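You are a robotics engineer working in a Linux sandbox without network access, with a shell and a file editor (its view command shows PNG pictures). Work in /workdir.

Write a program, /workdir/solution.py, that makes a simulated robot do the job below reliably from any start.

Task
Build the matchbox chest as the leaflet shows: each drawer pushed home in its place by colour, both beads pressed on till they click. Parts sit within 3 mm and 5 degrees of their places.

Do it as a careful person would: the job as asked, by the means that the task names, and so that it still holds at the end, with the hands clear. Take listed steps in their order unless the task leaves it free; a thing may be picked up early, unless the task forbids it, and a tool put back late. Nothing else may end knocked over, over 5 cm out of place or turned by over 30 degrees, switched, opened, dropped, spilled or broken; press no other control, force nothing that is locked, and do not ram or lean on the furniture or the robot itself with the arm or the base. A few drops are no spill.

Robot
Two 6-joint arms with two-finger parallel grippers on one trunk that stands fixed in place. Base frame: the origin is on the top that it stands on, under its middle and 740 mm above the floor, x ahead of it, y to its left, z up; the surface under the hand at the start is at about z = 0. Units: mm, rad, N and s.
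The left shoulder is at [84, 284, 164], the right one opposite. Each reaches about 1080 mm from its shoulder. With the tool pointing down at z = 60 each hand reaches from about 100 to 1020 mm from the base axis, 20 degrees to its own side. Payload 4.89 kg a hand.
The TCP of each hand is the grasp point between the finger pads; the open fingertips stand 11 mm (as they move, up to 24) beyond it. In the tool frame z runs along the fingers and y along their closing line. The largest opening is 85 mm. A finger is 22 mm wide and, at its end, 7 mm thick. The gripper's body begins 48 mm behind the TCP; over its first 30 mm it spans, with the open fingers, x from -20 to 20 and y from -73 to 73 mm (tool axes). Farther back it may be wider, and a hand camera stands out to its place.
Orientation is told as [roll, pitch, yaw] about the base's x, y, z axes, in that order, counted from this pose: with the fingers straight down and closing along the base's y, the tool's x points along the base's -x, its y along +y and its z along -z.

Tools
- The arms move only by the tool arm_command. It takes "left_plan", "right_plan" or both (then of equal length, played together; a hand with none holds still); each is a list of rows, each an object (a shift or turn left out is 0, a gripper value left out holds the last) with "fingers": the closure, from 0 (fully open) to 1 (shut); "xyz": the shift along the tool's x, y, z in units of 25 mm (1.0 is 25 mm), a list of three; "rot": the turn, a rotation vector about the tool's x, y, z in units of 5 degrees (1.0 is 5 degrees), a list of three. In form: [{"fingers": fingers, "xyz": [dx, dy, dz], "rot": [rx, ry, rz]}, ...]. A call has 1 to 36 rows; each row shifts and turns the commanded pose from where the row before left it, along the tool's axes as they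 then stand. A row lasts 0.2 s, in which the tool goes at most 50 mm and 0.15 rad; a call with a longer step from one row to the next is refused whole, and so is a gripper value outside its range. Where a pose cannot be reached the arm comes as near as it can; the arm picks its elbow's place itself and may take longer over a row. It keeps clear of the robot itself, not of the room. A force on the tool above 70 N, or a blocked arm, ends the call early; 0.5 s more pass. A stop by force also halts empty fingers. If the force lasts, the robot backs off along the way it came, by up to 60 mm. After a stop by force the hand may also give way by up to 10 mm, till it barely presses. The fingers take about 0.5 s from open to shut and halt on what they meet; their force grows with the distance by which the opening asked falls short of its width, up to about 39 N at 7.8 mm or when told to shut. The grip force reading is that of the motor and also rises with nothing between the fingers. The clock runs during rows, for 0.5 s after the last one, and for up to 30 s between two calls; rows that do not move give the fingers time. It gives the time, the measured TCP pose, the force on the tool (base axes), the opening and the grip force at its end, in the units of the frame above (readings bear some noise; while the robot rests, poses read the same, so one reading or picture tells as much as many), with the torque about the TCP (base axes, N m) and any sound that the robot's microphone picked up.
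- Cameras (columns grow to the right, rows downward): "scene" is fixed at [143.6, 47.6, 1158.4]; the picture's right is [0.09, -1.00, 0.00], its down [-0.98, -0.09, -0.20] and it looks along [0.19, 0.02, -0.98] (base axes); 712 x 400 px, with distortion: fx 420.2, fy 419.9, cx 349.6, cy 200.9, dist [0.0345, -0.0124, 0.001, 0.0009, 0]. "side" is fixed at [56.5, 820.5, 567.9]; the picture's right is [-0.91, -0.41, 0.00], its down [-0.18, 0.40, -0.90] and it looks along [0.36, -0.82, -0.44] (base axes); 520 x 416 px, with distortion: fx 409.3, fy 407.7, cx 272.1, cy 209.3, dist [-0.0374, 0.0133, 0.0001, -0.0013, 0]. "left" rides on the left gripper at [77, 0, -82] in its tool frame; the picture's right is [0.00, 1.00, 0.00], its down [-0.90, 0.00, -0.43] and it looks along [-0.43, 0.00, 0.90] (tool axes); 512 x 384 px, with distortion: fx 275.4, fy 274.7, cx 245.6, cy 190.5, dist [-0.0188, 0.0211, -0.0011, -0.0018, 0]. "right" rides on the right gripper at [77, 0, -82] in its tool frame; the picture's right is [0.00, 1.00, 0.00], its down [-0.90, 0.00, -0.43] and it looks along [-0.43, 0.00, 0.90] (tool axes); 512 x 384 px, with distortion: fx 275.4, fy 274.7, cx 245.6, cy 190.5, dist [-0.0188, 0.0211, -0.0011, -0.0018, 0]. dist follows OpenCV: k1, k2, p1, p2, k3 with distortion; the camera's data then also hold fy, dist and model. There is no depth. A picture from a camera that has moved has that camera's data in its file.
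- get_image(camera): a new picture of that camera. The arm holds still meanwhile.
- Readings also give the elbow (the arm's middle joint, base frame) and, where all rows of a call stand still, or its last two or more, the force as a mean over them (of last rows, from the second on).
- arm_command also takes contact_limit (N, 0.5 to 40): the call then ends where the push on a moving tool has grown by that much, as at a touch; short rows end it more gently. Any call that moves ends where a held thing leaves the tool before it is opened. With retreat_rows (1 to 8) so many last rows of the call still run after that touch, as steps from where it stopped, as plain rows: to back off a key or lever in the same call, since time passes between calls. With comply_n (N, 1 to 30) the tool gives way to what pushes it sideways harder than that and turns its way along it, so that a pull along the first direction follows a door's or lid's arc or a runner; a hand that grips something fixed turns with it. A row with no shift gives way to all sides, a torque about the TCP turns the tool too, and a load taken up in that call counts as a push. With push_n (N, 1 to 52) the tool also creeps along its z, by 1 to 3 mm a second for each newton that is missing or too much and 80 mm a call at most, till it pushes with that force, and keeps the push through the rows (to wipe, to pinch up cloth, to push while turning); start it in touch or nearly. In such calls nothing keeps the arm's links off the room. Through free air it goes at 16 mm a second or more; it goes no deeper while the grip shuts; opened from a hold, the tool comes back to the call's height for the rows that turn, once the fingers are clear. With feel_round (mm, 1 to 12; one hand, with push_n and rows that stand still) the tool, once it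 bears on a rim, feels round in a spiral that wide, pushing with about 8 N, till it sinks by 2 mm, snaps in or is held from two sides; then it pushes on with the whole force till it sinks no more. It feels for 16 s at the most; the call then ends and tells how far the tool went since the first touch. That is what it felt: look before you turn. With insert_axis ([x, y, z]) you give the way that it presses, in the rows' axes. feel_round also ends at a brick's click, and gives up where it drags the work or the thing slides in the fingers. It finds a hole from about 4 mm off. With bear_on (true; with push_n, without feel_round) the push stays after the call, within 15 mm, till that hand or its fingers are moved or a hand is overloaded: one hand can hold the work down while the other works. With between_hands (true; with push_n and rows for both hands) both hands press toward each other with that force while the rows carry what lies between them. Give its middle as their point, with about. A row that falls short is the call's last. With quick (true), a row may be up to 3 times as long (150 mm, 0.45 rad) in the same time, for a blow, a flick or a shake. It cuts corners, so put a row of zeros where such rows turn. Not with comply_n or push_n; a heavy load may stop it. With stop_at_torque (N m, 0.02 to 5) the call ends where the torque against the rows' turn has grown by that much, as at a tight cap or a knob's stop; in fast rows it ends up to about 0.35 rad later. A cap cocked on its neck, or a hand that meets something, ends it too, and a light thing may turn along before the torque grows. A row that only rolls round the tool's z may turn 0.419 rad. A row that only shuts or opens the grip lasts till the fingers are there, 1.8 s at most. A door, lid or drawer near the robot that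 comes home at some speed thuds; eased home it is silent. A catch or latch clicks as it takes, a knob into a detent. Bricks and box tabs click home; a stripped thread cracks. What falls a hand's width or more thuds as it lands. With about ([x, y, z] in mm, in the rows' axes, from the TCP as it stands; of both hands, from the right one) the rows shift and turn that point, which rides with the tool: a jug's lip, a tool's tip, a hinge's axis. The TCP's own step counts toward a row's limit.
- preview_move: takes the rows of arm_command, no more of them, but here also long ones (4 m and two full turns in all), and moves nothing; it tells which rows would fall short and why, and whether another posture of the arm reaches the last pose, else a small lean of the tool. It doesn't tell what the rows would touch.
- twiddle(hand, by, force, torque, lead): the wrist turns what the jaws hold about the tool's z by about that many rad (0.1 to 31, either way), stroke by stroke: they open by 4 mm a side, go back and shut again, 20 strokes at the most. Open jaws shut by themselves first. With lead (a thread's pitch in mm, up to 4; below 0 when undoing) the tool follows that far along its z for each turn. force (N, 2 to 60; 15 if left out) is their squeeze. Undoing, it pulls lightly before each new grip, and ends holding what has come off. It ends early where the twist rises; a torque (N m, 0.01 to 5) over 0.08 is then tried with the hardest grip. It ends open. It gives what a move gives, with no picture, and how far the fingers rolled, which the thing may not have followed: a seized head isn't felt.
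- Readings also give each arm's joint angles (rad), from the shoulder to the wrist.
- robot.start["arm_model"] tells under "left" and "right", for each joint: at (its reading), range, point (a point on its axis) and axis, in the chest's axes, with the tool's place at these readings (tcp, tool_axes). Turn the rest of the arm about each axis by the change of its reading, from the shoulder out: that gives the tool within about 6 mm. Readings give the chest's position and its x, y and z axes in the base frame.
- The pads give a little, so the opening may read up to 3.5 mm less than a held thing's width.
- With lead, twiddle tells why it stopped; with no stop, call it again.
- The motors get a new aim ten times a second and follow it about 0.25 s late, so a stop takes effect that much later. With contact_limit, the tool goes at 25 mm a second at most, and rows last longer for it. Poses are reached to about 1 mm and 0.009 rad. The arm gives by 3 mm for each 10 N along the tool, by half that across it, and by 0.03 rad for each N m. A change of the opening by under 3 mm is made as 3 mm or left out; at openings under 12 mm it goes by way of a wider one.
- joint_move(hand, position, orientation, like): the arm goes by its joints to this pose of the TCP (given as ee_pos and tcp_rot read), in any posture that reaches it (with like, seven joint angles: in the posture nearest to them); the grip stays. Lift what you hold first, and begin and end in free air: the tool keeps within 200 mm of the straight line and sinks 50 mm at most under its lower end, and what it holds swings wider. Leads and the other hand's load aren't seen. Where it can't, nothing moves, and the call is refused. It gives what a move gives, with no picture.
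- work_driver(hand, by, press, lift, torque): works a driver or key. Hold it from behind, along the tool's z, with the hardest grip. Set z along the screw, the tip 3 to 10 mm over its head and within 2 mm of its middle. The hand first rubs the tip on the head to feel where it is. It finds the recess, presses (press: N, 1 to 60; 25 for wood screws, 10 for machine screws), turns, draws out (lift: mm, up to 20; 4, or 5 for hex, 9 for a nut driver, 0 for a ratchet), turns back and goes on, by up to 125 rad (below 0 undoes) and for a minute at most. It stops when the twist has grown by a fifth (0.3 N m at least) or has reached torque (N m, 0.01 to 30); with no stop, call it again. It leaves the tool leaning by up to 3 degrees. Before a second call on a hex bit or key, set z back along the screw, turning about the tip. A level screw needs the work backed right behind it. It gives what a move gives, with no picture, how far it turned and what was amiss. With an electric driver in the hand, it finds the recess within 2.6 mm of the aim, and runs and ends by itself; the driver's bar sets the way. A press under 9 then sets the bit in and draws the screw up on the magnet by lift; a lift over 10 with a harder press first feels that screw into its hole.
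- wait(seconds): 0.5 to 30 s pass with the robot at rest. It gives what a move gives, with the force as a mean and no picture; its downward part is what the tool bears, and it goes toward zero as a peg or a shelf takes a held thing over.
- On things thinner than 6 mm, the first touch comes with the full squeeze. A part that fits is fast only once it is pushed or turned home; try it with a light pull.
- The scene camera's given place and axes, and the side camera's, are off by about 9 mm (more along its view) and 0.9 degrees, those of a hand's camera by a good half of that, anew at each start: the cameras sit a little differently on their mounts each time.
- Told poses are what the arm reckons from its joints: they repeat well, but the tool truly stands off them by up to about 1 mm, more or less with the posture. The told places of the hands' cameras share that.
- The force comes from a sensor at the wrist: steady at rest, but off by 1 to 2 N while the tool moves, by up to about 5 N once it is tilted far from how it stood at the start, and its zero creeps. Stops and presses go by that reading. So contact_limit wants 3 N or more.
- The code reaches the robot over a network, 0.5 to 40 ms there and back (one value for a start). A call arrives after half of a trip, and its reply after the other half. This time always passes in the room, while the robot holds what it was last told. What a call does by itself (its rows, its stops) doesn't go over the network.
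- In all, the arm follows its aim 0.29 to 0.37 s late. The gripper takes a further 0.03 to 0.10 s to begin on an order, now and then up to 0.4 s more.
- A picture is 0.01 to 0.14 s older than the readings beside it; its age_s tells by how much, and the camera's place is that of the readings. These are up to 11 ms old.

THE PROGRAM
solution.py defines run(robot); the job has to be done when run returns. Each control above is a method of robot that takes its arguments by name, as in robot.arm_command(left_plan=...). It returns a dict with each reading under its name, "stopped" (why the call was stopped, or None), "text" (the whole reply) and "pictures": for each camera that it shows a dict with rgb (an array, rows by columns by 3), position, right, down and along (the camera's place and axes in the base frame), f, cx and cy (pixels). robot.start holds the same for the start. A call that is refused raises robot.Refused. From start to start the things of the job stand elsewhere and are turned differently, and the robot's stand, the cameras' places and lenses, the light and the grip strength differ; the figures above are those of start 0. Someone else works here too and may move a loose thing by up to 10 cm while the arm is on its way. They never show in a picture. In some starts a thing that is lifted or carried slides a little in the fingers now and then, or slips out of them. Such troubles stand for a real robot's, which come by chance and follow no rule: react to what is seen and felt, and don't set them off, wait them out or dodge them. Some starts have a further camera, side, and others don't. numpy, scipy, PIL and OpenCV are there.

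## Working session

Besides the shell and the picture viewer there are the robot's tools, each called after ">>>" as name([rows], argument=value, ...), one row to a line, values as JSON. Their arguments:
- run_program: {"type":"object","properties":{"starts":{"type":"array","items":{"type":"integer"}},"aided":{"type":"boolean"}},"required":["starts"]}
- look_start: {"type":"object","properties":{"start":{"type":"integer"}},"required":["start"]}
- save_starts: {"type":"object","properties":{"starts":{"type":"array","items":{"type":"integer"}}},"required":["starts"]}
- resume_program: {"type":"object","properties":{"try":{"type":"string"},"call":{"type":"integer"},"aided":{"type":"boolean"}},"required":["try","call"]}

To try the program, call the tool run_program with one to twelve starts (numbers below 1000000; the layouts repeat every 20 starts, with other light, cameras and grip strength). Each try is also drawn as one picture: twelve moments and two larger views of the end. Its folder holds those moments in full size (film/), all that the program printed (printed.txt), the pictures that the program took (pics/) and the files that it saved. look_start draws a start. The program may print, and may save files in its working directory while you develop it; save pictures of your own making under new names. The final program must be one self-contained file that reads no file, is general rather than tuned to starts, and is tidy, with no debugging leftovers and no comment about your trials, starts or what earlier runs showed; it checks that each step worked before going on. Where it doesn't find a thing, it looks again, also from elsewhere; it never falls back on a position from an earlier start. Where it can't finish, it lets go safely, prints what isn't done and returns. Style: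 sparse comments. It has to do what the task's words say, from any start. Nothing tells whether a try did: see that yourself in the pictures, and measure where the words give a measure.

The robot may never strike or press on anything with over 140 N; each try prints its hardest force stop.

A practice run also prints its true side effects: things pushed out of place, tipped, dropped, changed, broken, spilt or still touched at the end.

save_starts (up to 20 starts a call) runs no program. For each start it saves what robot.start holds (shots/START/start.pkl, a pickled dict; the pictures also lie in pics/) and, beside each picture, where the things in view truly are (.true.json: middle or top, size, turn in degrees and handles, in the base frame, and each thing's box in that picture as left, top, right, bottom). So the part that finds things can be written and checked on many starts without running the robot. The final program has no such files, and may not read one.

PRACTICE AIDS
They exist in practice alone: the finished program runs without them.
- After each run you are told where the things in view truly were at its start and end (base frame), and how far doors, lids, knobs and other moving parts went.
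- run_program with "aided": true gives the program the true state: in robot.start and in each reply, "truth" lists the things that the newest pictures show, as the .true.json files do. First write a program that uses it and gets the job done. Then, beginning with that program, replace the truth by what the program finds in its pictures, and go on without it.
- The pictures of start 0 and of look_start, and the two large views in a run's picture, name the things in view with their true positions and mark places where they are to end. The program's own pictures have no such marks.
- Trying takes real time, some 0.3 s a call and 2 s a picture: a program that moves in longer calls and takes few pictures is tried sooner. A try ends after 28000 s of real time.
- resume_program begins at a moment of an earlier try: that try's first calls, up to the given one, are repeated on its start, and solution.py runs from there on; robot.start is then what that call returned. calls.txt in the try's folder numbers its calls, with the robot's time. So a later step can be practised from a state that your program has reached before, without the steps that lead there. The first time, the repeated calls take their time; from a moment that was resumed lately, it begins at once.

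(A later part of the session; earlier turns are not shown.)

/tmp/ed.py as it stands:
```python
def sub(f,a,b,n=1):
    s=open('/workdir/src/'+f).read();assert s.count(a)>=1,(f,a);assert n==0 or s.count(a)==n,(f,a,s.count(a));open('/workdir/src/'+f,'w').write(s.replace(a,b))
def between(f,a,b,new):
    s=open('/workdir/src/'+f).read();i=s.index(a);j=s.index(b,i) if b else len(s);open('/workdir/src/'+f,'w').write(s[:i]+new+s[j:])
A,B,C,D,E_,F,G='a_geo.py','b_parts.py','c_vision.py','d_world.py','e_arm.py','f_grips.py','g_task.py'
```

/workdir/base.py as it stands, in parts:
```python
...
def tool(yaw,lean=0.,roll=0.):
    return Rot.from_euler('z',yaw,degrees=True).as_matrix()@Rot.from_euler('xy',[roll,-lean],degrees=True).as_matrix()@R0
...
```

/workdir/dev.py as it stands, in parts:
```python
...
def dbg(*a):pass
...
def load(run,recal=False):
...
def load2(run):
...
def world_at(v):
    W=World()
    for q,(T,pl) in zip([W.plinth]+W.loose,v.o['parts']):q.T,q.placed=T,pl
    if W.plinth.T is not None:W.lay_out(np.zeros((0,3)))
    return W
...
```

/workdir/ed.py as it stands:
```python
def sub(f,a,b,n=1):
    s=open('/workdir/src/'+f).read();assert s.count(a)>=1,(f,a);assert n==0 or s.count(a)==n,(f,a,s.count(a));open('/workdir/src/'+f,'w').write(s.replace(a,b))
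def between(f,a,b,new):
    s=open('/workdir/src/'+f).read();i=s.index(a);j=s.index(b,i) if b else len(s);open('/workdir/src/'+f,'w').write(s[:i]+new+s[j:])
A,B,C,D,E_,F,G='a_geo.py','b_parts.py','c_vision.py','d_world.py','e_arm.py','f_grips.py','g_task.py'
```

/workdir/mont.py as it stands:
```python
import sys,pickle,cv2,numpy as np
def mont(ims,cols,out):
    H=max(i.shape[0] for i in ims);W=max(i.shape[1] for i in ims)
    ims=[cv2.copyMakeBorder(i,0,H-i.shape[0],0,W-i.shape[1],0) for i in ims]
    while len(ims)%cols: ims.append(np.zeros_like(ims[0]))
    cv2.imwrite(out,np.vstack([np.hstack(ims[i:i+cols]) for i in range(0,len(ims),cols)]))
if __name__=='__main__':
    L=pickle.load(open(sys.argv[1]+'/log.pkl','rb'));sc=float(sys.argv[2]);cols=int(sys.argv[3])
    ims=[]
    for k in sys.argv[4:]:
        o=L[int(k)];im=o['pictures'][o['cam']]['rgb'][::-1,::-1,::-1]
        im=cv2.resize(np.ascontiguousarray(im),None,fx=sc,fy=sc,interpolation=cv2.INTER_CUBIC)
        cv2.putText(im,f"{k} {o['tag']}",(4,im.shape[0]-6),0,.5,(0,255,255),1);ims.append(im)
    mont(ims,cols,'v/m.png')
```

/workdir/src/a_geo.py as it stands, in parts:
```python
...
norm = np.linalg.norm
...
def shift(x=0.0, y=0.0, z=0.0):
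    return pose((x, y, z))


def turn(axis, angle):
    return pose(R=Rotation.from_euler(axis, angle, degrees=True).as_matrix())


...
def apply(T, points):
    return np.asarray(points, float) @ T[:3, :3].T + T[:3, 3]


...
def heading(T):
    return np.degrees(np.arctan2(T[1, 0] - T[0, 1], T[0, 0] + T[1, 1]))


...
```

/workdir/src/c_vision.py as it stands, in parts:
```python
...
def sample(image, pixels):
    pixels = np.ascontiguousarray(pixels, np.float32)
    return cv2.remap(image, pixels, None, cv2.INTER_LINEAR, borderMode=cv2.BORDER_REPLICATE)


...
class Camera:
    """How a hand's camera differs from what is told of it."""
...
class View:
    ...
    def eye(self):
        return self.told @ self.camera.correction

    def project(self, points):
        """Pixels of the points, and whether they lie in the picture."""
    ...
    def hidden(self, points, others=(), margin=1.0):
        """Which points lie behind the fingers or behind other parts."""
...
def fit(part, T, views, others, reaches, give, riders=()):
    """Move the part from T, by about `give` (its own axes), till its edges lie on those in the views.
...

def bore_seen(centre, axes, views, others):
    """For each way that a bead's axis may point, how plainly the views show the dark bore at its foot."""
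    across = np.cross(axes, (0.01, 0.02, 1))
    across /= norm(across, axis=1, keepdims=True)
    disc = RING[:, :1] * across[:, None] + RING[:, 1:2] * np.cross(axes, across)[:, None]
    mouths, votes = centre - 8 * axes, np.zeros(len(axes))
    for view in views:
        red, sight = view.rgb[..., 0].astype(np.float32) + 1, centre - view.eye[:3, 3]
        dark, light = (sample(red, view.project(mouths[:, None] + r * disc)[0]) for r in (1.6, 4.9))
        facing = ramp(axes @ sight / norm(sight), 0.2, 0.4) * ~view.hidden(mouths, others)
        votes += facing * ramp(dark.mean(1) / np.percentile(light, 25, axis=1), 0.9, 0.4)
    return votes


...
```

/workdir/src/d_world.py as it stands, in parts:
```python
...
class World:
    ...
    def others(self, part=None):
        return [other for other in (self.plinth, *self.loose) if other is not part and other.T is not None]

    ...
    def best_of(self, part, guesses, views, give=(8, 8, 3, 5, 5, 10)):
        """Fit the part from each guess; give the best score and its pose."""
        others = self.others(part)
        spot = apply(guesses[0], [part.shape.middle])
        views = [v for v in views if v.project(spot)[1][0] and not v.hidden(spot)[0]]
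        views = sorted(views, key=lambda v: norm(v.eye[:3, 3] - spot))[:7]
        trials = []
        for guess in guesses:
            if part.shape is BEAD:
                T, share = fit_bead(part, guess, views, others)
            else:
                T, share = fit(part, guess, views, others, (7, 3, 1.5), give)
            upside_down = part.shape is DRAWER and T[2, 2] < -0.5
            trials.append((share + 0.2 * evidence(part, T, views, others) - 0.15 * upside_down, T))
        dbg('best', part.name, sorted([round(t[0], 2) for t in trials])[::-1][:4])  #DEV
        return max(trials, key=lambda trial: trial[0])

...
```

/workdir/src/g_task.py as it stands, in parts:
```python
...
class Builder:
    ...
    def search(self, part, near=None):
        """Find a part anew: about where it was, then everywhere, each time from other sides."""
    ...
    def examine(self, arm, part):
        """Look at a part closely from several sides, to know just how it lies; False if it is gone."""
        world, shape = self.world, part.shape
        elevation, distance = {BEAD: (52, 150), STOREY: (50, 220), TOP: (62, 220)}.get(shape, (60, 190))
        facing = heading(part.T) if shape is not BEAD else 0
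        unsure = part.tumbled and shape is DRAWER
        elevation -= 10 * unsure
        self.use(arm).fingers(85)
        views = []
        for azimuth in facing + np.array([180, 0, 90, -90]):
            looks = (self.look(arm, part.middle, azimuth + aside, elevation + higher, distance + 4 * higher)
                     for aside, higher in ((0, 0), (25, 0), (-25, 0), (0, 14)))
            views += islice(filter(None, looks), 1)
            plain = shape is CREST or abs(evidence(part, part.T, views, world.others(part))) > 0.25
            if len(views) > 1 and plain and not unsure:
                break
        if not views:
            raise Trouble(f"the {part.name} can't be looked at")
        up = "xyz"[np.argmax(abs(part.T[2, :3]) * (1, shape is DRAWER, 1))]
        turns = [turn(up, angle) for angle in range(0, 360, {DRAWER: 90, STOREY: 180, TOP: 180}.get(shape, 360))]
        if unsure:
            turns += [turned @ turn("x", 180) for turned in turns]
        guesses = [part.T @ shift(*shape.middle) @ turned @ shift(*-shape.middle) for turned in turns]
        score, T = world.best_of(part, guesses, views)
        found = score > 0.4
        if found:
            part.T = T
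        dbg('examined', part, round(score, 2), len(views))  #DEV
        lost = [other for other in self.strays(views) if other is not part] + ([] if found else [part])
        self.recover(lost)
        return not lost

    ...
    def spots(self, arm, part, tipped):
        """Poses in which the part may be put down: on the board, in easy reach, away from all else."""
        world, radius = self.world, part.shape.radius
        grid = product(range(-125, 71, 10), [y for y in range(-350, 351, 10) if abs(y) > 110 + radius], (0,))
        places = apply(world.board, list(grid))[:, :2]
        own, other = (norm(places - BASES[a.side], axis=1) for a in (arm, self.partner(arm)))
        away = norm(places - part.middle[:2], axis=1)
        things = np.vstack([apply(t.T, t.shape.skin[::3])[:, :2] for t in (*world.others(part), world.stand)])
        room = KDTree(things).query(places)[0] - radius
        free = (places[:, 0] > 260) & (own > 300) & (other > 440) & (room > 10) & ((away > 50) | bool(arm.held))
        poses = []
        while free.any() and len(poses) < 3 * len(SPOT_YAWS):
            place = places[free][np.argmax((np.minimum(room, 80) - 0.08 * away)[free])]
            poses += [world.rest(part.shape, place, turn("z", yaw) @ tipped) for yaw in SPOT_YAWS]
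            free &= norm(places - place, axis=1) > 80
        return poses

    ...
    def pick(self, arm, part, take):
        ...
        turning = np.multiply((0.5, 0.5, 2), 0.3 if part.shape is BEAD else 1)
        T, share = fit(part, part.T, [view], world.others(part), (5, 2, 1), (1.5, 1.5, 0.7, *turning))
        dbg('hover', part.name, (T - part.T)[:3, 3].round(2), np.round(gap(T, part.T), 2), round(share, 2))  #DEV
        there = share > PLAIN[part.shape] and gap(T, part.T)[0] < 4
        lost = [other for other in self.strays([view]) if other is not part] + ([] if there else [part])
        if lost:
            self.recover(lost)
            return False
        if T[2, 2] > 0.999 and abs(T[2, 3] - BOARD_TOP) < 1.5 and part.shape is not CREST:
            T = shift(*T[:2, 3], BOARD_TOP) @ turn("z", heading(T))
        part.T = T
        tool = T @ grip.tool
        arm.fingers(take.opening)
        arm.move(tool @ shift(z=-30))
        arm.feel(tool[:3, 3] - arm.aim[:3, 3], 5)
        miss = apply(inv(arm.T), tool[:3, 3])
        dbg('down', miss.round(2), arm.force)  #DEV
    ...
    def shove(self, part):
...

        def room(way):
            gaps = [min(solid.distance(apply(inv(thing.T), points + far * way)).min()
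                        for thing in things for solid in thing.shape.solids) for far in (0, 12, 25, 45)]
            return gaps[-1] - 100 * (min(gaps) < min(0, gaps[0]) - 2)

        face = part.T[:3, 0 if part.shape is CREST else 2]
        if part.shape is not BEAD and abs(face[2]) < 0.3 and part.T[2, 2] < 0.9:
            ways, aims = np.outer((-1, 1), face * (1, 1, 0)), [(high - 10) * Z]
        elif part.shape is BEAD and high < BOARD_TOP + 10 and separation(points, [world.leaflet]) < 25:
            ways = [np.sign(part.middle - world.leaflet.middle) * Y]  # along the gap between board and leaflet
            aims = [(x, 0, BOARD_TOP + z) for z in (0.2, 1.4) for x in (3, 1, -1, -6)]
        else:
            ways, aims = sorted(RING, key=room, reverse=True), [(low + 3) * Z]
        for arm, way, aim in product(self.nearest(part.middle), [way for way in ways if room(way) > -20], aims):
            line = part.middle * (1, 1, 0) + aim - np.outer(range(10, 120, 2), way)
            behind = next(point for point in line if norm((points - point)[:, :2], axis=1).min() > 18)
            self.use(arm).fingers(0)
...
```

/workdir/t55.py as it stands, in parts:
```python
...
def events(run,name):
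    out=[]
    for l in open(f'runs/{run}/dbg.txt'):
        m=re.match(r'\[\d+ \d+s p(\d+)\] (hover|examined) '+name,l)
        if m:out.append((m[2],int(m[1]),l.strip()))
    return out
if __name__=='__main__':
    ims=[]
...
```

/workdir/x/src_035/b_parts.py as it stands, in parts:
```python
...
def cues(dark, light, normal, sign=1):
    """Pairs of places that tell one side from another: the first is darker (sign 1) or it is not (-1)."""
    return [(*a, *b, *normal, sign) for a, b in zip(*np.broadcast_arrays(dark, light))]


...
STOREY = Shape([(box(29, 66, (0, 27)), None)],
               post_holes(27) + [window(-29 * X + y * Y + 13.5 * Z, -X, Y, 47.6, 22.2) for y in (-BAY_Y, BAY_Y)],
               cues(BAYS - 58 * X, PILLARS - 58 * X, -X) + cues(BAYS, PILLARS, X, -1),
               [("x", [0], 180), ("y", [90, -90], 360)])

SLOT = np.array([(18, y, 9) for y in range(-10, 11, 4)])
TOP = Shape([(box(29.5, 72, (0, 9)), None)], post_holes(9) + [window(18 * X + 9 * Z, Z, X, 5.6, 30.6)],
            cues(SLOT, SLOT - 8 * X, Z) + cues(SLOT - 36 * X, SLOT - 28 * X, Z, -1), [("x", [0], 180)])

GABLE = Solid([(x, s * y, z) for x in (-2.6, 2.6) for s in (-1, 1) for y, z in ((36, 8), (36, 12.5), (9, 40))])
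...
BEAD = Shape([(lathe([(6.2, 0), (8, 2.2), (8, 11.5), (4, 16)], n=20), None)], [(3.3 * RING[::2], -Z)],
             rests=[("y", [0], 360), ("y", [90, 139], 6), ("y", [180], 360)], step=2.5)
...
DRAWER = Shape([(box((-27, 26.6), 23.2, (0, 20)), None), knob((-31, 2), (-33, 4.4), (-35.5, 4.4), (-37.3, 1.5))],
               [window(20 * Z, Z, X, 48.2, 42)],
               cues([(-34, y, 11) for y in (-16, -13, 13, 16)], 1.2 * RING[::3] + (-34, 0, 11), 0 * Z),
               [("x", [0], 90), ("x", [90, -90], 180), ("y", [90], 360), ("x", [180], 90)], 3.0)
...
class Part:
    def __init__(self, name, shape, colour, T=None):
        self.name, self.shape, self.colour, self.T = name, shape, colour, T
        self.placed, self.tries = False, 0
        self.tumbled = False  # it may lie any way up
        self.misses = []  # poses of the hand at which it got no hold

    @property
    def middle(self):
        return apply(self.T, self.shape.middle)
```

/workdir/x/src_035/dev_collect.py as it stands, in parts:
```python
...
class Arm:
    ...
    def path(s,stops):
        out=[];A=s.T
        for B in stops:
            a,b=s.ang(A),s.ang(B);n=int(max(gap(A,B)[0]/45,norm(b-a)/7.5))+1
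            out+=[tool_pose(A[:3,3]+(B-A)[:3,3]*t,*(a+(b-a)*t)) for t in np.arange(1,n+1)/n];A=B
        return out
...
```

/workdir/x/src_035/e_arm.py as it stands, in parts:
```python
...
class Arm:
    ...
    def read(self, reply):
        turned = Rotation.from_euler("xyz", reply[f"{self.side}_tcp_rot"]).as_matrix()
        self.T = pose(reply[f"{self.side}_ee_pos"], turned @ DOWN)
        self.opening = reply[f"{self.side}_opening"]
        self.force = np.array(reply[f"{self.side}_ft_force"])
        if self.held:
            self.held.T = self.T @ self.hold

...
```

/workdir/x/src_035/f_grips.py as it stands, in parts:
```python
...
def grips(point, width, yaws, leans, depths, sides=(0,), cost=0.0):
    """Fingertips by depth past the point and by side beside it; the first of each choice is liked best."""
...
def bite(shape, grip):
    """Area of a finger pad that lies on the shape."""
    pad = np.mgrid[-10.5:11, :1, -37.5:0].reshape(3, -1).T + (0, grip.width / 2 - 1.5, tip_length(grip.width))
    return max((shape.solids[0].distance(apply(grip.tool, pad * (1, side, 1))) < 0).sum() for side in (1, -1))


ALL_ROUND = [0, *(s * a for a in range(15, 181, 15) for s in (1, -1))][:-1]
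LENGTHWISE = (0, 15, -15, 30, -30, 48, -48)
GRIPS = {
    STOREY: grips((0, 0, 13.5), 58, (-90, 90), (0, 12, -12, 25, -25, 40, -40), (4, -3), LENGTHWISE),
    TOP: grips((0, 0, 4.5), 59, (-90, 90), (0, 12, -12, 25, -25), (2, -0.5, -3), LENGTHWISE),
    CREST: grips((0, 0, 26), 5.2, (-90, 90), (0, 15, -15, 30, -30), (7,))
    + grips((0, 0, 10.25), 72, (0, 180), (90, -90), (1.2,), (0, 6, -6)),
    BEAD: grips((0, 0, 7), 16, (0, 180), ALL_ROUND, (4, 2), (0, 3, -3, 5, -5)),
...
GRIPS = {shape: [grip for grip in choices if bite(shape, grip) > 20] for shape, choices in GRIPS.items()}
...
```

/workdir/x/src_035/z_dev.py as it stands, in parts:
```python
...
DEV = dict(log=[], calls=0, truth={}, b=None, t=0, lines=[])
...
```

View /workdir/v/m.png

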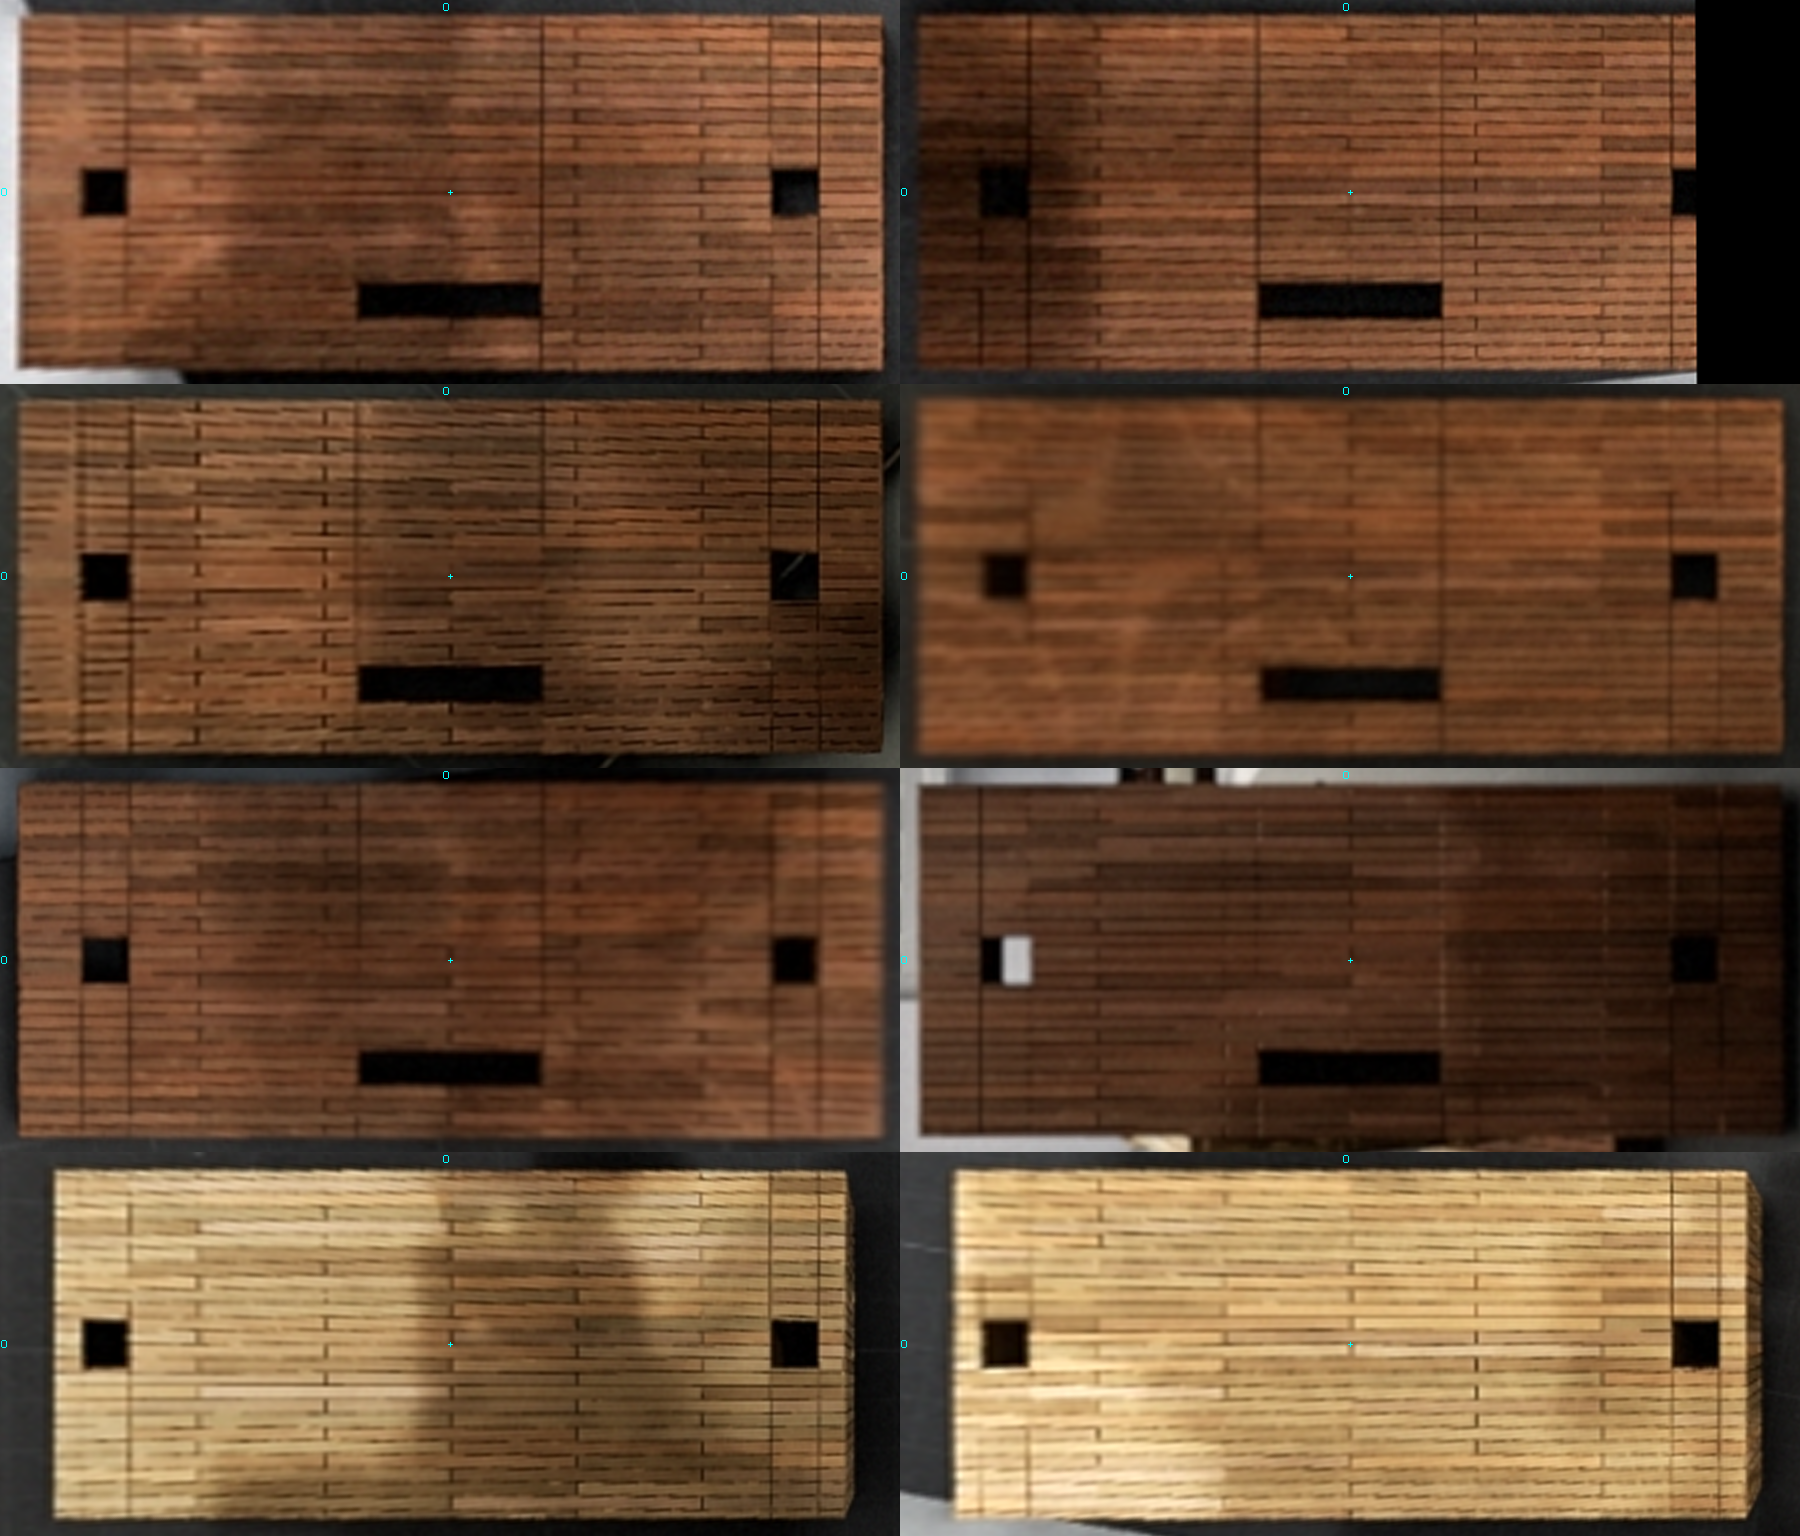

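```bash
cd /workdir && cat > t56.py <<'E'
from dev import *
import re,pickle
# collect for every examined storey/top: part index, fitted pose, views
def collect(run):
    V,c=load2(run);out=[];lines=open(f'runs/{run}/dbg.txt').read().split('\n')
    for l in lines:
        m=re.match(r'\[\d+ \d+s p(\d+)\] examined (storey|top) \[(.*?)\] y(\S+) t(\S+) (\S+) (\d+)',l)
        if not m or float(m[6])<.45:continue
        p,n=int(m[1]),int(m[7]);vs=V[p-n:p];W=world_at(vs[0]);mid=np.array(m[3].split(),float)
        q=min([q for q in W.loose if q.name==m[2] and q.T is not None and not q.placed],key=lambda q:norm(q.middle-mid))
        g=[q.T@shift(*q.shape.middle)@turn('z',a)@shift(*-q.shape.middle) for a in(0,180)]
        s,T=W.best_of(q,g,vs);q.T=T
        for v in vs:v.signals={}
        out.append(dict(run=run,idx=W.loose.index(q),T=T,line=l,views=[(v.o,v.camera.correction) for v in vs],parts=[(o.T,o.placed) for o in [W.plinth]+W.loose]))
    return out
if __name__=='__main__':
    R={}
    for d in sorted(glob.glob('runs/03[5789]*')+glob.glob('runs/02[1236]*')):
        run=d[5:]
        if not os.path.exists(d+'/dbg.txt') or not re.search('DROP (storey|top)',open(d+'/dbg.txt').read()):continue
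        try:R[run]=collect(run)
        except Exception as e:print(run,repr(e))
    pickle.dump(R,open('x/faces.pkl','wb'));print(len(R))
E
cat > t57.py <<'E'
from dev import *
import pickle
R=pickle.load(open('x/faces.pkl','rb'))
def views(e):
    out=[]
    for o,c in e['views']:
        p=dict(o['pic']);p['rgb']=cv2.imdecode(p['rgb'],1);cam=Camera();cam.correction=c
        out.append(View(p,cam,o['T'],o['opening']))
    return out
def grain(part, T, views, others):
    height = 2 * part.shape.middle[2]
    face = np.moveaxis(np.mgrid[-27:13:0.44, -52:52:2.0, height:height + 1], 0, -1)[:, :, 0] if part.shape is TOP else np.moveaxis(np.mgrid[-27:27:0.44, -52:52:2.0, height:height + 1], 0, -1)[:, :, 0]
    points, total = apply(T, face), np.zeros(face.shape[:2])
    for view in views:
        sight = view.eye[:3, 3] - points.mean((0, 1))
        pixels, inside = view.project(points)
        inside &= ~view.hidden(points.reshape(-1, 3), others, 4).reshape(inside.shape)
        tone = cv2.blur(np.log(sample(view.rgb[..., 1].astype(np.float32), pixels) + 10), (AL, 5))
        d=tone - cv2.blur(tone, (1, WD))
        d=np.clip(d/ (np.median(abs(d))+1e-6),-CL,CL)
        total += d * inside * (sight @ T[2 if 0 else slice(0,3), 2] > 0.35 * norm(sight))
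    return total / max(norm(total), 1e-6)
if __name__=='__main__':
  AL,WD,CL=map(int,sys.argv[1:4]);allv=[]
  for run,es in R.items():
    mem={};s=''
    for e in es:
        W=World()
        for q,(T,pl) in zip([W.plinth]+W.loose,e['parts']):q.T,q.placed=T,pl
        q=W.loose[e['idx']];g=grain(q,e['T'],views(e),W.others(q))
        if e['idx'] in mem:
            c=(g*mem[e['idx']]).sum();s+=f" {q.name[0]}{e['idx']}:{c:.2f}"+(f"(t{np.degrees(np.arccos(e['T'][2,2])):.0f})" if e['T'][2,2]<.9 else '');allv.append(c)
        else:mem[e['idx']]=g
    if len(sys.argv)>4:print(run,s[:200])
  print(np.histogram(allv,np.arange(-.3,1.01,.1))[0])
E
OMP_NUM_THREADS=1 python3 t56.py && OMP_NUM_THREADS=1 python3 t57.py 5 15 2 v
```

```text
41
021_start12  s0:0.75 s2:-0.05(t92) s2:0.08(t88) s2:-0.04(t92) s2:0.16(t88) s2:0.07(t88)
021_start15  s0:0.83 s2:0.79
021_start17  s0:0.94 s1:0.91 s2:0.83 s0:0.91 s1:0.24 s0:0.91 s0:0.89 t3:0.93 t3:0.94 t3:0.93
021_start3  s0:0.93 s0:0.91
021_start7  s0:0.92 s1:0.21 s2:0.84 s0:0.94 t3:0.88 t3:0.81 t3:0.83 t3:0.81 t3:0.81 t3:0.88
021_start8  s1:0.92 t3:0.92
022_start23  s1:0.88 s1:0.89
022_start29  t3:0.94
022_start30  s0:0.94 s1:0.79 s2:0.81 s1:0.77 s2:0.83 s1:0.81 s2:0.86 s1:0.77 s2:0.85 s1:0.82 s2:0.77 s1:0.80 s2:0.83 s1:0.78 s2:0.84 s1:0.79 s2:0.88 s1:0.73 s2:0.83 s1:0.79 s2:0.82 s1:0.79 s2:0.87 s1:0.80 s2:0.81
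023_start30  s1:0.76
023_start31  s0:0.76 t3:0.96
023_start41  s0:0.79 s1:0.79
026_start7  s2:0.80
035_start70  s1:0.93
035_start78  s1:0.66
035_start82 
035_start90  t3:0.92 t3:0.94
037_start0  s1:0.07 s1:0.06 s0:0.91 s1:0.23 t3:0.15 t3:0.11
037_start1  s1:0.94 s1:0.94(t29) t3:0.53 t3:0.87
037_start10  s2:0.84(t31) t3:0.80(t67)
037_start11  s1:0.22 t3:0.94(t62)
037_start2  s0:0.69 t3:0.79
037_start3  s1:-0.12 t3:0.92(t57)
037_start4  s0:0.92(t46) s2:0.00 s2:0.01 s2:0.01 s2:0.01
037_start5  s1:0.87 t3:0.90(t60)
037_start6  s1:0.75 t3:0.63
037_start7  s2:0.72(t61) t3:0.97 t3:0.81
037_start8  s2:0.68 s2:0.80 s2:0.82 s1:0.26
037_start9  s1:0.79 s1:0.00 s1:0.00 s1:0.00 s1:0.15
038_start0  s0:0.89 t3:0.14
038_start12  s1:0.80 t3:0.16
038_start13  s2:0.31 t3:0.93(t47) t3:0.87(t35) t3:0.84 t3:0.87 t3:0.88
038_start14  s0:0.22 t3:0.91
038_start15  s2:0.72(t90) s2:0.72(t90) s2:0.70(t90) s2:0.71(t90) s2:0.74(t90) s2:0.75(t90) s2:0.74(t90) s2:0.72(t90) s2:0.73(t90) s2:0.74(t90) s2:0.71(t90) s2:0.74(t90) s2:0.75(t90) s2:0.74(t90) s2:0.73(t90) s2:0
038_start16  s0:0.86 t3:0.89(t66)
038_start17  s0:0.90 s2:0.79 s2:0.78 t3:0.20
038_start18  s2:0.74 t3:0.70
038_start19  s2:0.90 t3:0.87(t59)
038_start4  s0:0.93 s1:0.78 s1:0.79 t3:0.91(t40)
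038_start8  s1:0.80(t43) t3:0.89(t64)
038_start9  s2:0.51(t90) s2:0.23 t3:0.07
[ 0  1  6  8  7  7  1  0  2  4 50 44 32]
```

```bash
cd /workdir && cp -r src x/src_038 && cat > /tmp/e.py <<'E'
from ed import *
sub(B,'''[("x", [0], 180), ("y", [90, -90], 360)])''','''[("x", [0], 180), ("y", [90, -90], 360), ("x", [90, -90], 180)])''')
sub(B,'''cues(SLOT - 36 * X, SLOT - 28 * X, Z, -1), [("x", [0], 180)])''','''cues(SLOT - 36 * X, SLOT - 28 * X, Z, -1),
            [("x", [0], 180), ("x", [90, -90], 180)])''')
sub(B,'''        self.misses = []  # poses of the hand at which it got no hold
''','''        self.misses = []  # poses of the hand at which it got no hold
        self.grain = None  # of its upper face, when it was first picked up
''')
sub(B,'''        return apply(self.T, self.shape.middle)
''','''        return apply(self.T, self.shape.middle)

    def turned(self, by):
        """Its pose if it were turned about its middle."""
        return self.T @ shift(*self.shape.middle) @ by @ shift(*-self.shape.middle)
''')
sub(C,'''def bore_seen(''','''def grain(part, T, views, others):
    """The tones of the matchsticks in the upper face, as a unit vector; zeros if that face isn't in sight."""
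    x, y = np.mgrid[-27:13:0.44, -52:52:2.0]
    face, total = apply(T, np.dstack([x, y, 0 * x + 2 * part.shape.middle[2]])), 0 * x
    for view in views:
        sight = view.eye[:3, 3] - face.mean((0, 1))
        if sight @ T[:3, 2] > 0.35 * norm(sight):
            pixels, inside = view.project(face)
            inside &= ~view.hidden(face.reshape(-1, 3), others, 4).reshape(x.shape)
            tone = cv2.blur(np.log(sample(view.rgb[..., 1].astype(np.float32), pixels) + 10), (5, 5))
            tone -= cv2.blur(tone, (1, 15))
            total += inside * np.clip(tone / (np.median(abs(tone)) + 1e-6), -2, 2)
    return total.ravel() / max(norm(total), 1e-6)


def right_face_up(part, views, others):
    """Of the two poses in which a storey or the top looks alike, the one that agrees with its grain."""
    def agreement(T):
        seen = grain(part, T, views, others)
        return (seen @ part.grain - 0.4) * seen.any()

    return max(part.T, part.turned(turn("x", 180)), key=agreement)


def bore_seen(''')
sub(D,"upside_down = part.shape is DRAWER and T[2, 2] < -0.5","upside_down = part.shape in (DRAWER, STOREY, TOP) and T[2, 2] < -0.5")
sub(F,'''LENGTHWISE = (0, 15, -15, 30, -30, 48, -48)
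''','''LENGTHWISE = (0, 15, -15, 30, -30, 48, -48)
OVER_END = (45, -45, 135, -135)  # two such grips turn a part over, by way of standing it on end
''')
sub(F,'''(4, -3), LENGTHWISE),
''','''(4, -3), LENGTHWISE)
    + grips((0, 0, 13.5), 58, (-90, 90), OVER_END, (3,), cost=4),
''')
sub(F,'''(2, -0.5, -3), LENGTHWISE),
''','''(2, -0.5, -3), LENGTHWISE)
    + grips((0, 0, 4.5), 59, (-90, 90), OVER_END, (-6.5,), cost=4),
''')
sub(G,'''        facing = heading(part.T) if shape is not BEAD else 0
        unsure = part.tumbled and shape is DRAWER
''','''        facing = np.degrees(np.arctan2(part.T[1, 0], part.T[0, 0])) if shape is not BEAD else 0
        unsure = part.tumbled and shape in (DRAWER, STOREY, TOP)
''')
sub(G,'''up = "xyz"[np.argmax(abs(part.T[2, :3]) * (1, shape is DRAWER, 1))]''','''up = "xyz"[np.argmax(abs(part.T[2, :3]))] if shape is DRAWER else "z"''')
sub(G,'''        guesses = [part.T @ shift(*shape.middle) @ turned @ shift(*-shape.middle) for turned in turns]
        score, T = world.best_of(part, guesses, views)
        found = score > 0.4
        if found:
            part.T = T
''','''        score, T = world.best_of(part, [part.turned(by) for by in turns], views)
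        found = score > 0.4
        if found:
            part.T = T
            if unsure and part.grain is not None:
                dbg('grain', [round(grain(part, T, views, world.others(part)) @ part.grain, 2) for T in (part.T, part.turned(turn("x", 180)))])  #DEV
                part.T = right_face_up(part, views, world.others(part))
''')
sub(G,'''        if T[2, 2] > 0.999 and abs''','''        if part.shape in (STOREY, TOP) and not part.tumbled:
            part.grain = grain(part, T, [view], world.others(part))
        if T[2, 2] > 0.999 and abs''')
sub(G,'''        world, radius = self.world, part.shape.radius
''','''        world, radius = self.world, norm(apply(tipped, part.shape.corners - part.shape.middle)[:, :2], axis=1).max()
''')
sub(G,'''            ways, aims = np.outer((-1, 1), face * (1, 1, 0)), [(high - 10) * Z]
''','''            ways = np.outer((-1, 1), face * (1, 1, 0))
            aims = [(*(points[points[:, 2] > high - 15] - part.middle).mean(0)[:2], high - 10)]
''')
E
PYTHONPATH=. python3 /tmp/e.py && cat > t58.py <<'E'
# hover memory against later examine views
from dev import *
import pickle,re
from t57 import views
R=pickle.load(open('x/faces.pkl','rb'))
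print({k:len(v) for k,v in zip('st',(GRIPS[STOREY],GRIPS[TOP]))},[(round(g.cost,1),bite(TOP,g)) for g in GRIPS[TOP][-8:]])
for run,es in R.items():
    if run[:3] not in('037','038','035'):continue
    V,c=load2(run);mem={};s='';ev=[]
    for l in open(f'runs/{run}/dbg.txt'):
        m=re.match(r'\[\d+ \d+s p(\d+)\] hover (storey|top).* (\S+)$',l.strip())
        if m and float(m[3])>.6:ev.append((int(m[1]),'h',m[2]))
    ev+=[(int(re.search(r' p(\d+)\]',e['line'])[1]),'e',e) for e in es]
    for p,k,e in sorted(ev,key=lambda a:a[:2]):
        if k=='h':
            v=V[p-1];W=world_at(v);q=min([q for q in W.loose if q.name==e and q.T is not None and not q.placed],key=lambda q:norm(q.middle-v.tool[:3,3]))
            T,_=fit(q,q.T,[v],W.others(q),(5,2,1),(1.5,1.5,.7,.5,.5,2));mem.setdefault(W.loose.index(q),grain(q,T,[v],W.others(q)))
        elif e['idx'] in mem:
            W=World()
            for q,(T,pl) in zip([W.plinth]+W.loose,e['parts']):q.T,q.placed=T,pl
            q=W.loose[e['idx']];s+=f" {q.name[0]}{e['idx']}:{grain(q,q.T,views(e),W.others(q))@mem[e['idx']]:.2f}"
            if run=='037_start3':s+=f"[{heading(q.T)-90:.0f} {e['line'][-22:]}]"
    print(run,s[:150])
E
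OMP_NUM_THREADS=1 python3 t58.py
```

```text
{'s': 172, 't': 158} [(4.0, np.int64(55)), (13.0, np.int64(55)), (13.0, np.int64(55)), (22.0, np.int64(55)), (5.0, np.int64(55)), (14.0, np.int64(55)), (14.0, np.int64(55)), (23.0, np.int64(55))]
035_start70  s1:0.79
035_start78  s1:0.72
035_start82 
035_start90  t3:0.82 t3:0.83
037_start0  s0:0.84 t3:0.15 t3:0.09
037_start1  s1:0.80 s1:0.83 t3:0.48 t3:0.79
037_start10  s2:0.82 t3:0.69
037_start11  s1:0.12 t3:0.85
037_start2  s0:0.69 t3:0.65
037_start3  s1:-0.05[-88 1  25.7] y-88 t0 0.8 4] t3:0.80[-101 74.7] y-101 t57 0.82 2]
037_start4  s0:0.81 s2:0.00 s2:-0.06 s2:-0.04 s2:0.03
037_start5  s1:0.76 t3:0.82
037_start6  s1:0.79 t3:0.65
037_start7  s2:0.74 t3:0.86 t3:0.76
037_start8  s2:0.75 s2:0.79 s2:0.77 s1:0.08
037_start9  s1:0.00 s1:0.00 s1:0.00 s1:0.00
038_start0  s0:0.85 t3:0.10
038_start12  s1:0.73 t3:0.08
038_start13  s2:0.07 t3:0.87 t3:0.80 t3:0.78 t3:0.78 t3:0.77
038_start14  s0:0.15 t3:0.82
038_start15  s2:0.76 s2:0.68 s2:0.74 s2:0.76 s2:0.74 s2:0.73 s2:0.74 s2:0.75 s2:0.72 s2:0.71 s2:0.75 s2:0.71 s2:0.70 s2:0.72 s2:0.72 s2:0.73 s2:0.73 s2:0.74 s2:0.
038_start16  s0:0.79 t3:0.79
038_start17  s0:0.84 s2:0.81 s2:0.77 t3:0.16
038_start18  s2:0.73 t3:0.66
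038_start19  s2:0.81 t3:0.78
038_start4  s0:0.85 s1:0.82 s1:0.80 t3:0.80
038_start8  s1:0.70 t3:0.83
038_start9  s2:0.49 s2:0.23 t3:0.04
```

```bash
cd /workdir && ls && cat mk.sh x.sh && cat x/drop2.py && wc -l src/*.py && diff -r src x/src_038 | head -300
```

```text
ba.py
base.py
cal0_left.npy
cal0_right.npy
crop.py
dev.py
e1.py
e2.py
e3.py
e4.py
ed.py
explore1.py
explore2.py
explore3.py
explore4.py
explore5.py
explore6.py
geo.py
judge.py
lay.py
mk.sh
mont.py
pics
rs.py
runs
shots
show.sh
solution.py
src
start0
stats.py
t1.py
t10.py
t11.py
t12.py
t13.py
t14.py
t15.py
t16.py
t17.py
t18.py
t19.py
t2.py
t20.py
t21.py
t22.py
t23.py
t24.py
t25.py
t26.py
t27.py
t28.py
t29.py
t3.py
t30.py
t31.py
t32.py
t33.py
t34.py
t35.py
t36.py
t37.py
t38.py
t39.py
t4.py
t40.py
t41.py
t42.py
t43.py
t44.py
t45.py
t46.py
t47.py
t48.py
t49.py
t5.py
t50.py
t51.py
t52.py
t53.py
t54.py
t55.py
t56.py
t57.py
t58.py
t6.py
t7.py
t8.py
t9.py
tidy.py
tr.py
v
x
x.sh
#!/bin/bash
cd /workdir
if [ "$1" = final ]; then cat src/[a-g]_*.py | grep -v '#DEV' > solution.py; else cat src/[a-g]_*.py src/z_dev.py > solution.py; fi
python3 -c "import solution" && wc -l solution.py
#!/bin/bash
cd /workdir; cat src/[a-g]_*.py src/z_dev.py $1 > solution.py; python3 -c "import solution"
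RNG = None
_follow, _insert = Arm.follow, Builder.insert
def insert(b, arm, part, seat, spin):
    global RNG
    if RNG is None:
        RNG = np.random.default_rng(int(abs(b.robot.start['left_ee_pos'][0]) * 10 + abs(b.robot.start['right_ee_pos'][1]) * 1000))
        DEV['which'] = [int(RNG.integers(0, 3)), 3]
    k = b.seats.index(seat)
    if k in DEV['which']:
        DEV['which'].remove(k); DEV['arm'] = True
    return _insert(b, arm, part, seat, spin)
def follow(arm, stops, **options):
    if not (DEV.get('arm') and arm.held): return _follow(arm, stops, **options)
    DEV['arm'] = False
    poses = arm.path([arm.stop(arm.aim), *stops], 25, 8.3)
    rows = arm.rows(poses)
    near = [i for i, T in enumerate(poses) if norm((T - poses[-1])[:2, 3]) < 130]
    k = int(RNG.choice(near))
    while k > 30:
        arm.command(rows[:20]); rows = rows[20:]; k -= 20
    part = arm.held; rows = (rows + [{}, {}, {}])[:k + 2]; rows[k] = dict(rows[k], fingers=float(max(0, 1 - (arm.width + 12) / 85)))
    arm.command(rows)
    dbg('FORCED DROP', part, k, len(rows))
    arm.held, arm.lost, part.T = None, (part, part.middle), None
    raise Trouble(f"the {part.name} was dropped")
Arm.follow, Builder.insert = follow, insert
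def build(b):
    b.survey()
    for seat in b.seats[:4]:
        if checkpoint(b, seat): continue
        b.fill(seat)
        if not seat.done: break
Builder.build = build
   165 src/a_geo.py
   112 src/b_parts.py
   341 src/c_vision.py
   188 src/d_world.py
    58 src/dev_collect.py
   256 src/e_arm.py
    81 src/f_grips.py
   705 src/g_task.py
    58 src/z_dev.py
  1964 total
diff -r src/b_parts.py x/src_038/b_parts.py
72c72
<                [("x", [0], 180), ("y", [90, -90], 360), ("x", [90, -90], 180)])
---
>                [("x", [0], 180), ("y", [90, -90], 360)])
76,77c76
<             cues(SLOT, SLOT - 8 * X, Z) + cues(SLOT - 36 * X, SLOT - 28 * X, Z, -1),
<             [("x", [0], 180), ("x", [90, -90], 180)])
---
>             cues(SLOT, SLOT - 8 * X, Z) + cues(SLOT - 36 * X, SLOT - 28 * X, Z, -1), [("x", [0], 180)])
104d102
<         self.grain = None  # of its upper face, when it was first picked up
109,112d106
< 
<     def turned(self, by):
<         """Its pose if it were turned about its middle."""
<         return self.T @ shift(*self.shape.middle) @ by @ shift(*-self.shape.middle)
diff -r src/c_vision.py x/src_038/c_vision.py
263,286d262
< def grain(part, T, views, others):
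<     """The tones of the matchsticks in the upper face, as a unit vector; zeros if that face isn't in sight."""
<     x, y = np.mgrid[-27:13:0.44, -52:52:2.0]
<     face, total = apply(T, np.dstack([x, y, 0 * x + 2 * part.shape.middle[2]])), 0 * x
<     for view in views:
<         sight = view.eye[:3, 3] - face.mean((0, 1))
<         if sight @ T[:3, 2] > 0.35 * norm(sight):
<             pixels, inside = view.project(face)
<             inside &= ~view.hidden(face.reshape(-1, 3), others, 4).reshape(x.shape)
<             tone = cv2.blur(np.log(sample(view.rgb[..., 1].astype(np.float32), pixels) + 10), (5, 5))
<             tone -= cv2.blur(tone, (1, 15))
<             total += inside * np.clip(tone / (np.median(abs(tone)) + 1e-6), -2, 2)
<     return total.ravel() / max(norm(total), 1e-6)
< 
< 
< def right_face_up(part, views, others):
<     """Of the two poses in which a storey or the top looks alike, the one that agrees with its grain."""
<     def agreement(T):
<         seen = grain(part, T, views, others)
<         return (seen @ part.grain - 0.4) * seen.any()
< 
<     return max(part.T, part.turned(turn("x", 180)), key=agreement)
< 
< 
diff -r src/d_world.py x/src_038/d_world.py
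126c126
<             upside_down = part.shape in (DRAWER, STOREY, TOP) and T[2, 2] < -0.5
---
>             upside_down = part.shape is DRAWER and T[2, 2] < -0.5
diff -r src/f_grips.py x/src_038/f_grips.py
59d58
< OVER_END = (45, -45, 135, -135)  # two such grips turn a part over, by way of standing it on end
61,64c60,61
<     STOREY: grips((0, 0, 13.5), 58, (-90, 90), (0, 12, -12, 25, -25, 40, -40), (4, -3), LENGTHWISE)
<     + grips((0, 0, 13.5), 58, (-90, 90), OVER_END, (3,), cost=4),
<     TOP: grips((0, 0, 4.5), 59, (-90, 90), (0, 12, -12, 25, -25), (2, -0.5, -3), LENGTHWISE)
<     + grips((0, 0, 4.5), 59, (-90, 90), OVER_END, (-6.5,), cost=4),
---
>     STOREY: grips((0, 0, 13.5), 58, (-90, 90), (0, 12, -12, 25, -25, 40, -40), (4, -3), LENGTHWISE),
>     TOP: grips((0, 0, 4.5), 59, (-90, 90), (0, 12, -12, 25, -25), (2, -0.5, -3), LENGTHWISE),
diff -r src/g_task.py x/src_038/g_task.py
142,143c142,143
<         facing = np.degrees(np.arctan2(part.T[1, 0], part.T[0, 0])) if shape is not BEAD else 0
<         unsure = part.tumbled and shape in (DRAWER, STOREY, TOP)
---
>         facing = heading(part.T) if shape is not BEAD else 0
>         unsure = part.tumbled and shape is DRAWER
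156c156
<         up = "xyz"[np.argmax(abs(part.T[2, :3]))] if shape is DRAWER else "z"
---
>         up = "xyz"[np.argmax(abs(part.T[2, :3]) * (1, shape is DRAWER, 1))]
160c160,161
<         score, T = world.best_of(part, [part.turned(by) for by in turns], views)
---
>         guesses = [part.T @ shift(*shape.middle) @ turned @ shift(*-shape.middle) for turned in turns]
>         score, T = world.best_of(part, guesses, views)
164,166d164
<             if unsure and part.grain is not None:
<                 dbg('grain', [round(grain(part, T, views, world.others(part)) @ part.grain, 2) for T in (part.T, part.turned(turn("x", 180)))])  #DEV
<                 part.T = right_face_up(part, views, world.others(part))
293c291
<         world, radius = self.world, norm(apply(tipped, part.shape.corners - part.shape.middle)[:, :2], axis=1).max()
---
>         world, radius = self.world, part.shape.radius
349,350d346
<         if part.shape in (STOREY, TOP) and not part.tumbled:
<             part.grain = grain(part, T, [view], world.others(part))
386,387c382
<             ways = np.outer((-1, 1), face * (1, 1, 0))
<             aims = [(*(points[points[:, 2] > high - 15] - part.middle).mean(0)[:2], high - 10)]
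---
>             ways, aims = np.outer((-1, 1), face * (1, 1, 0)), [(high - 10) * Z]
```

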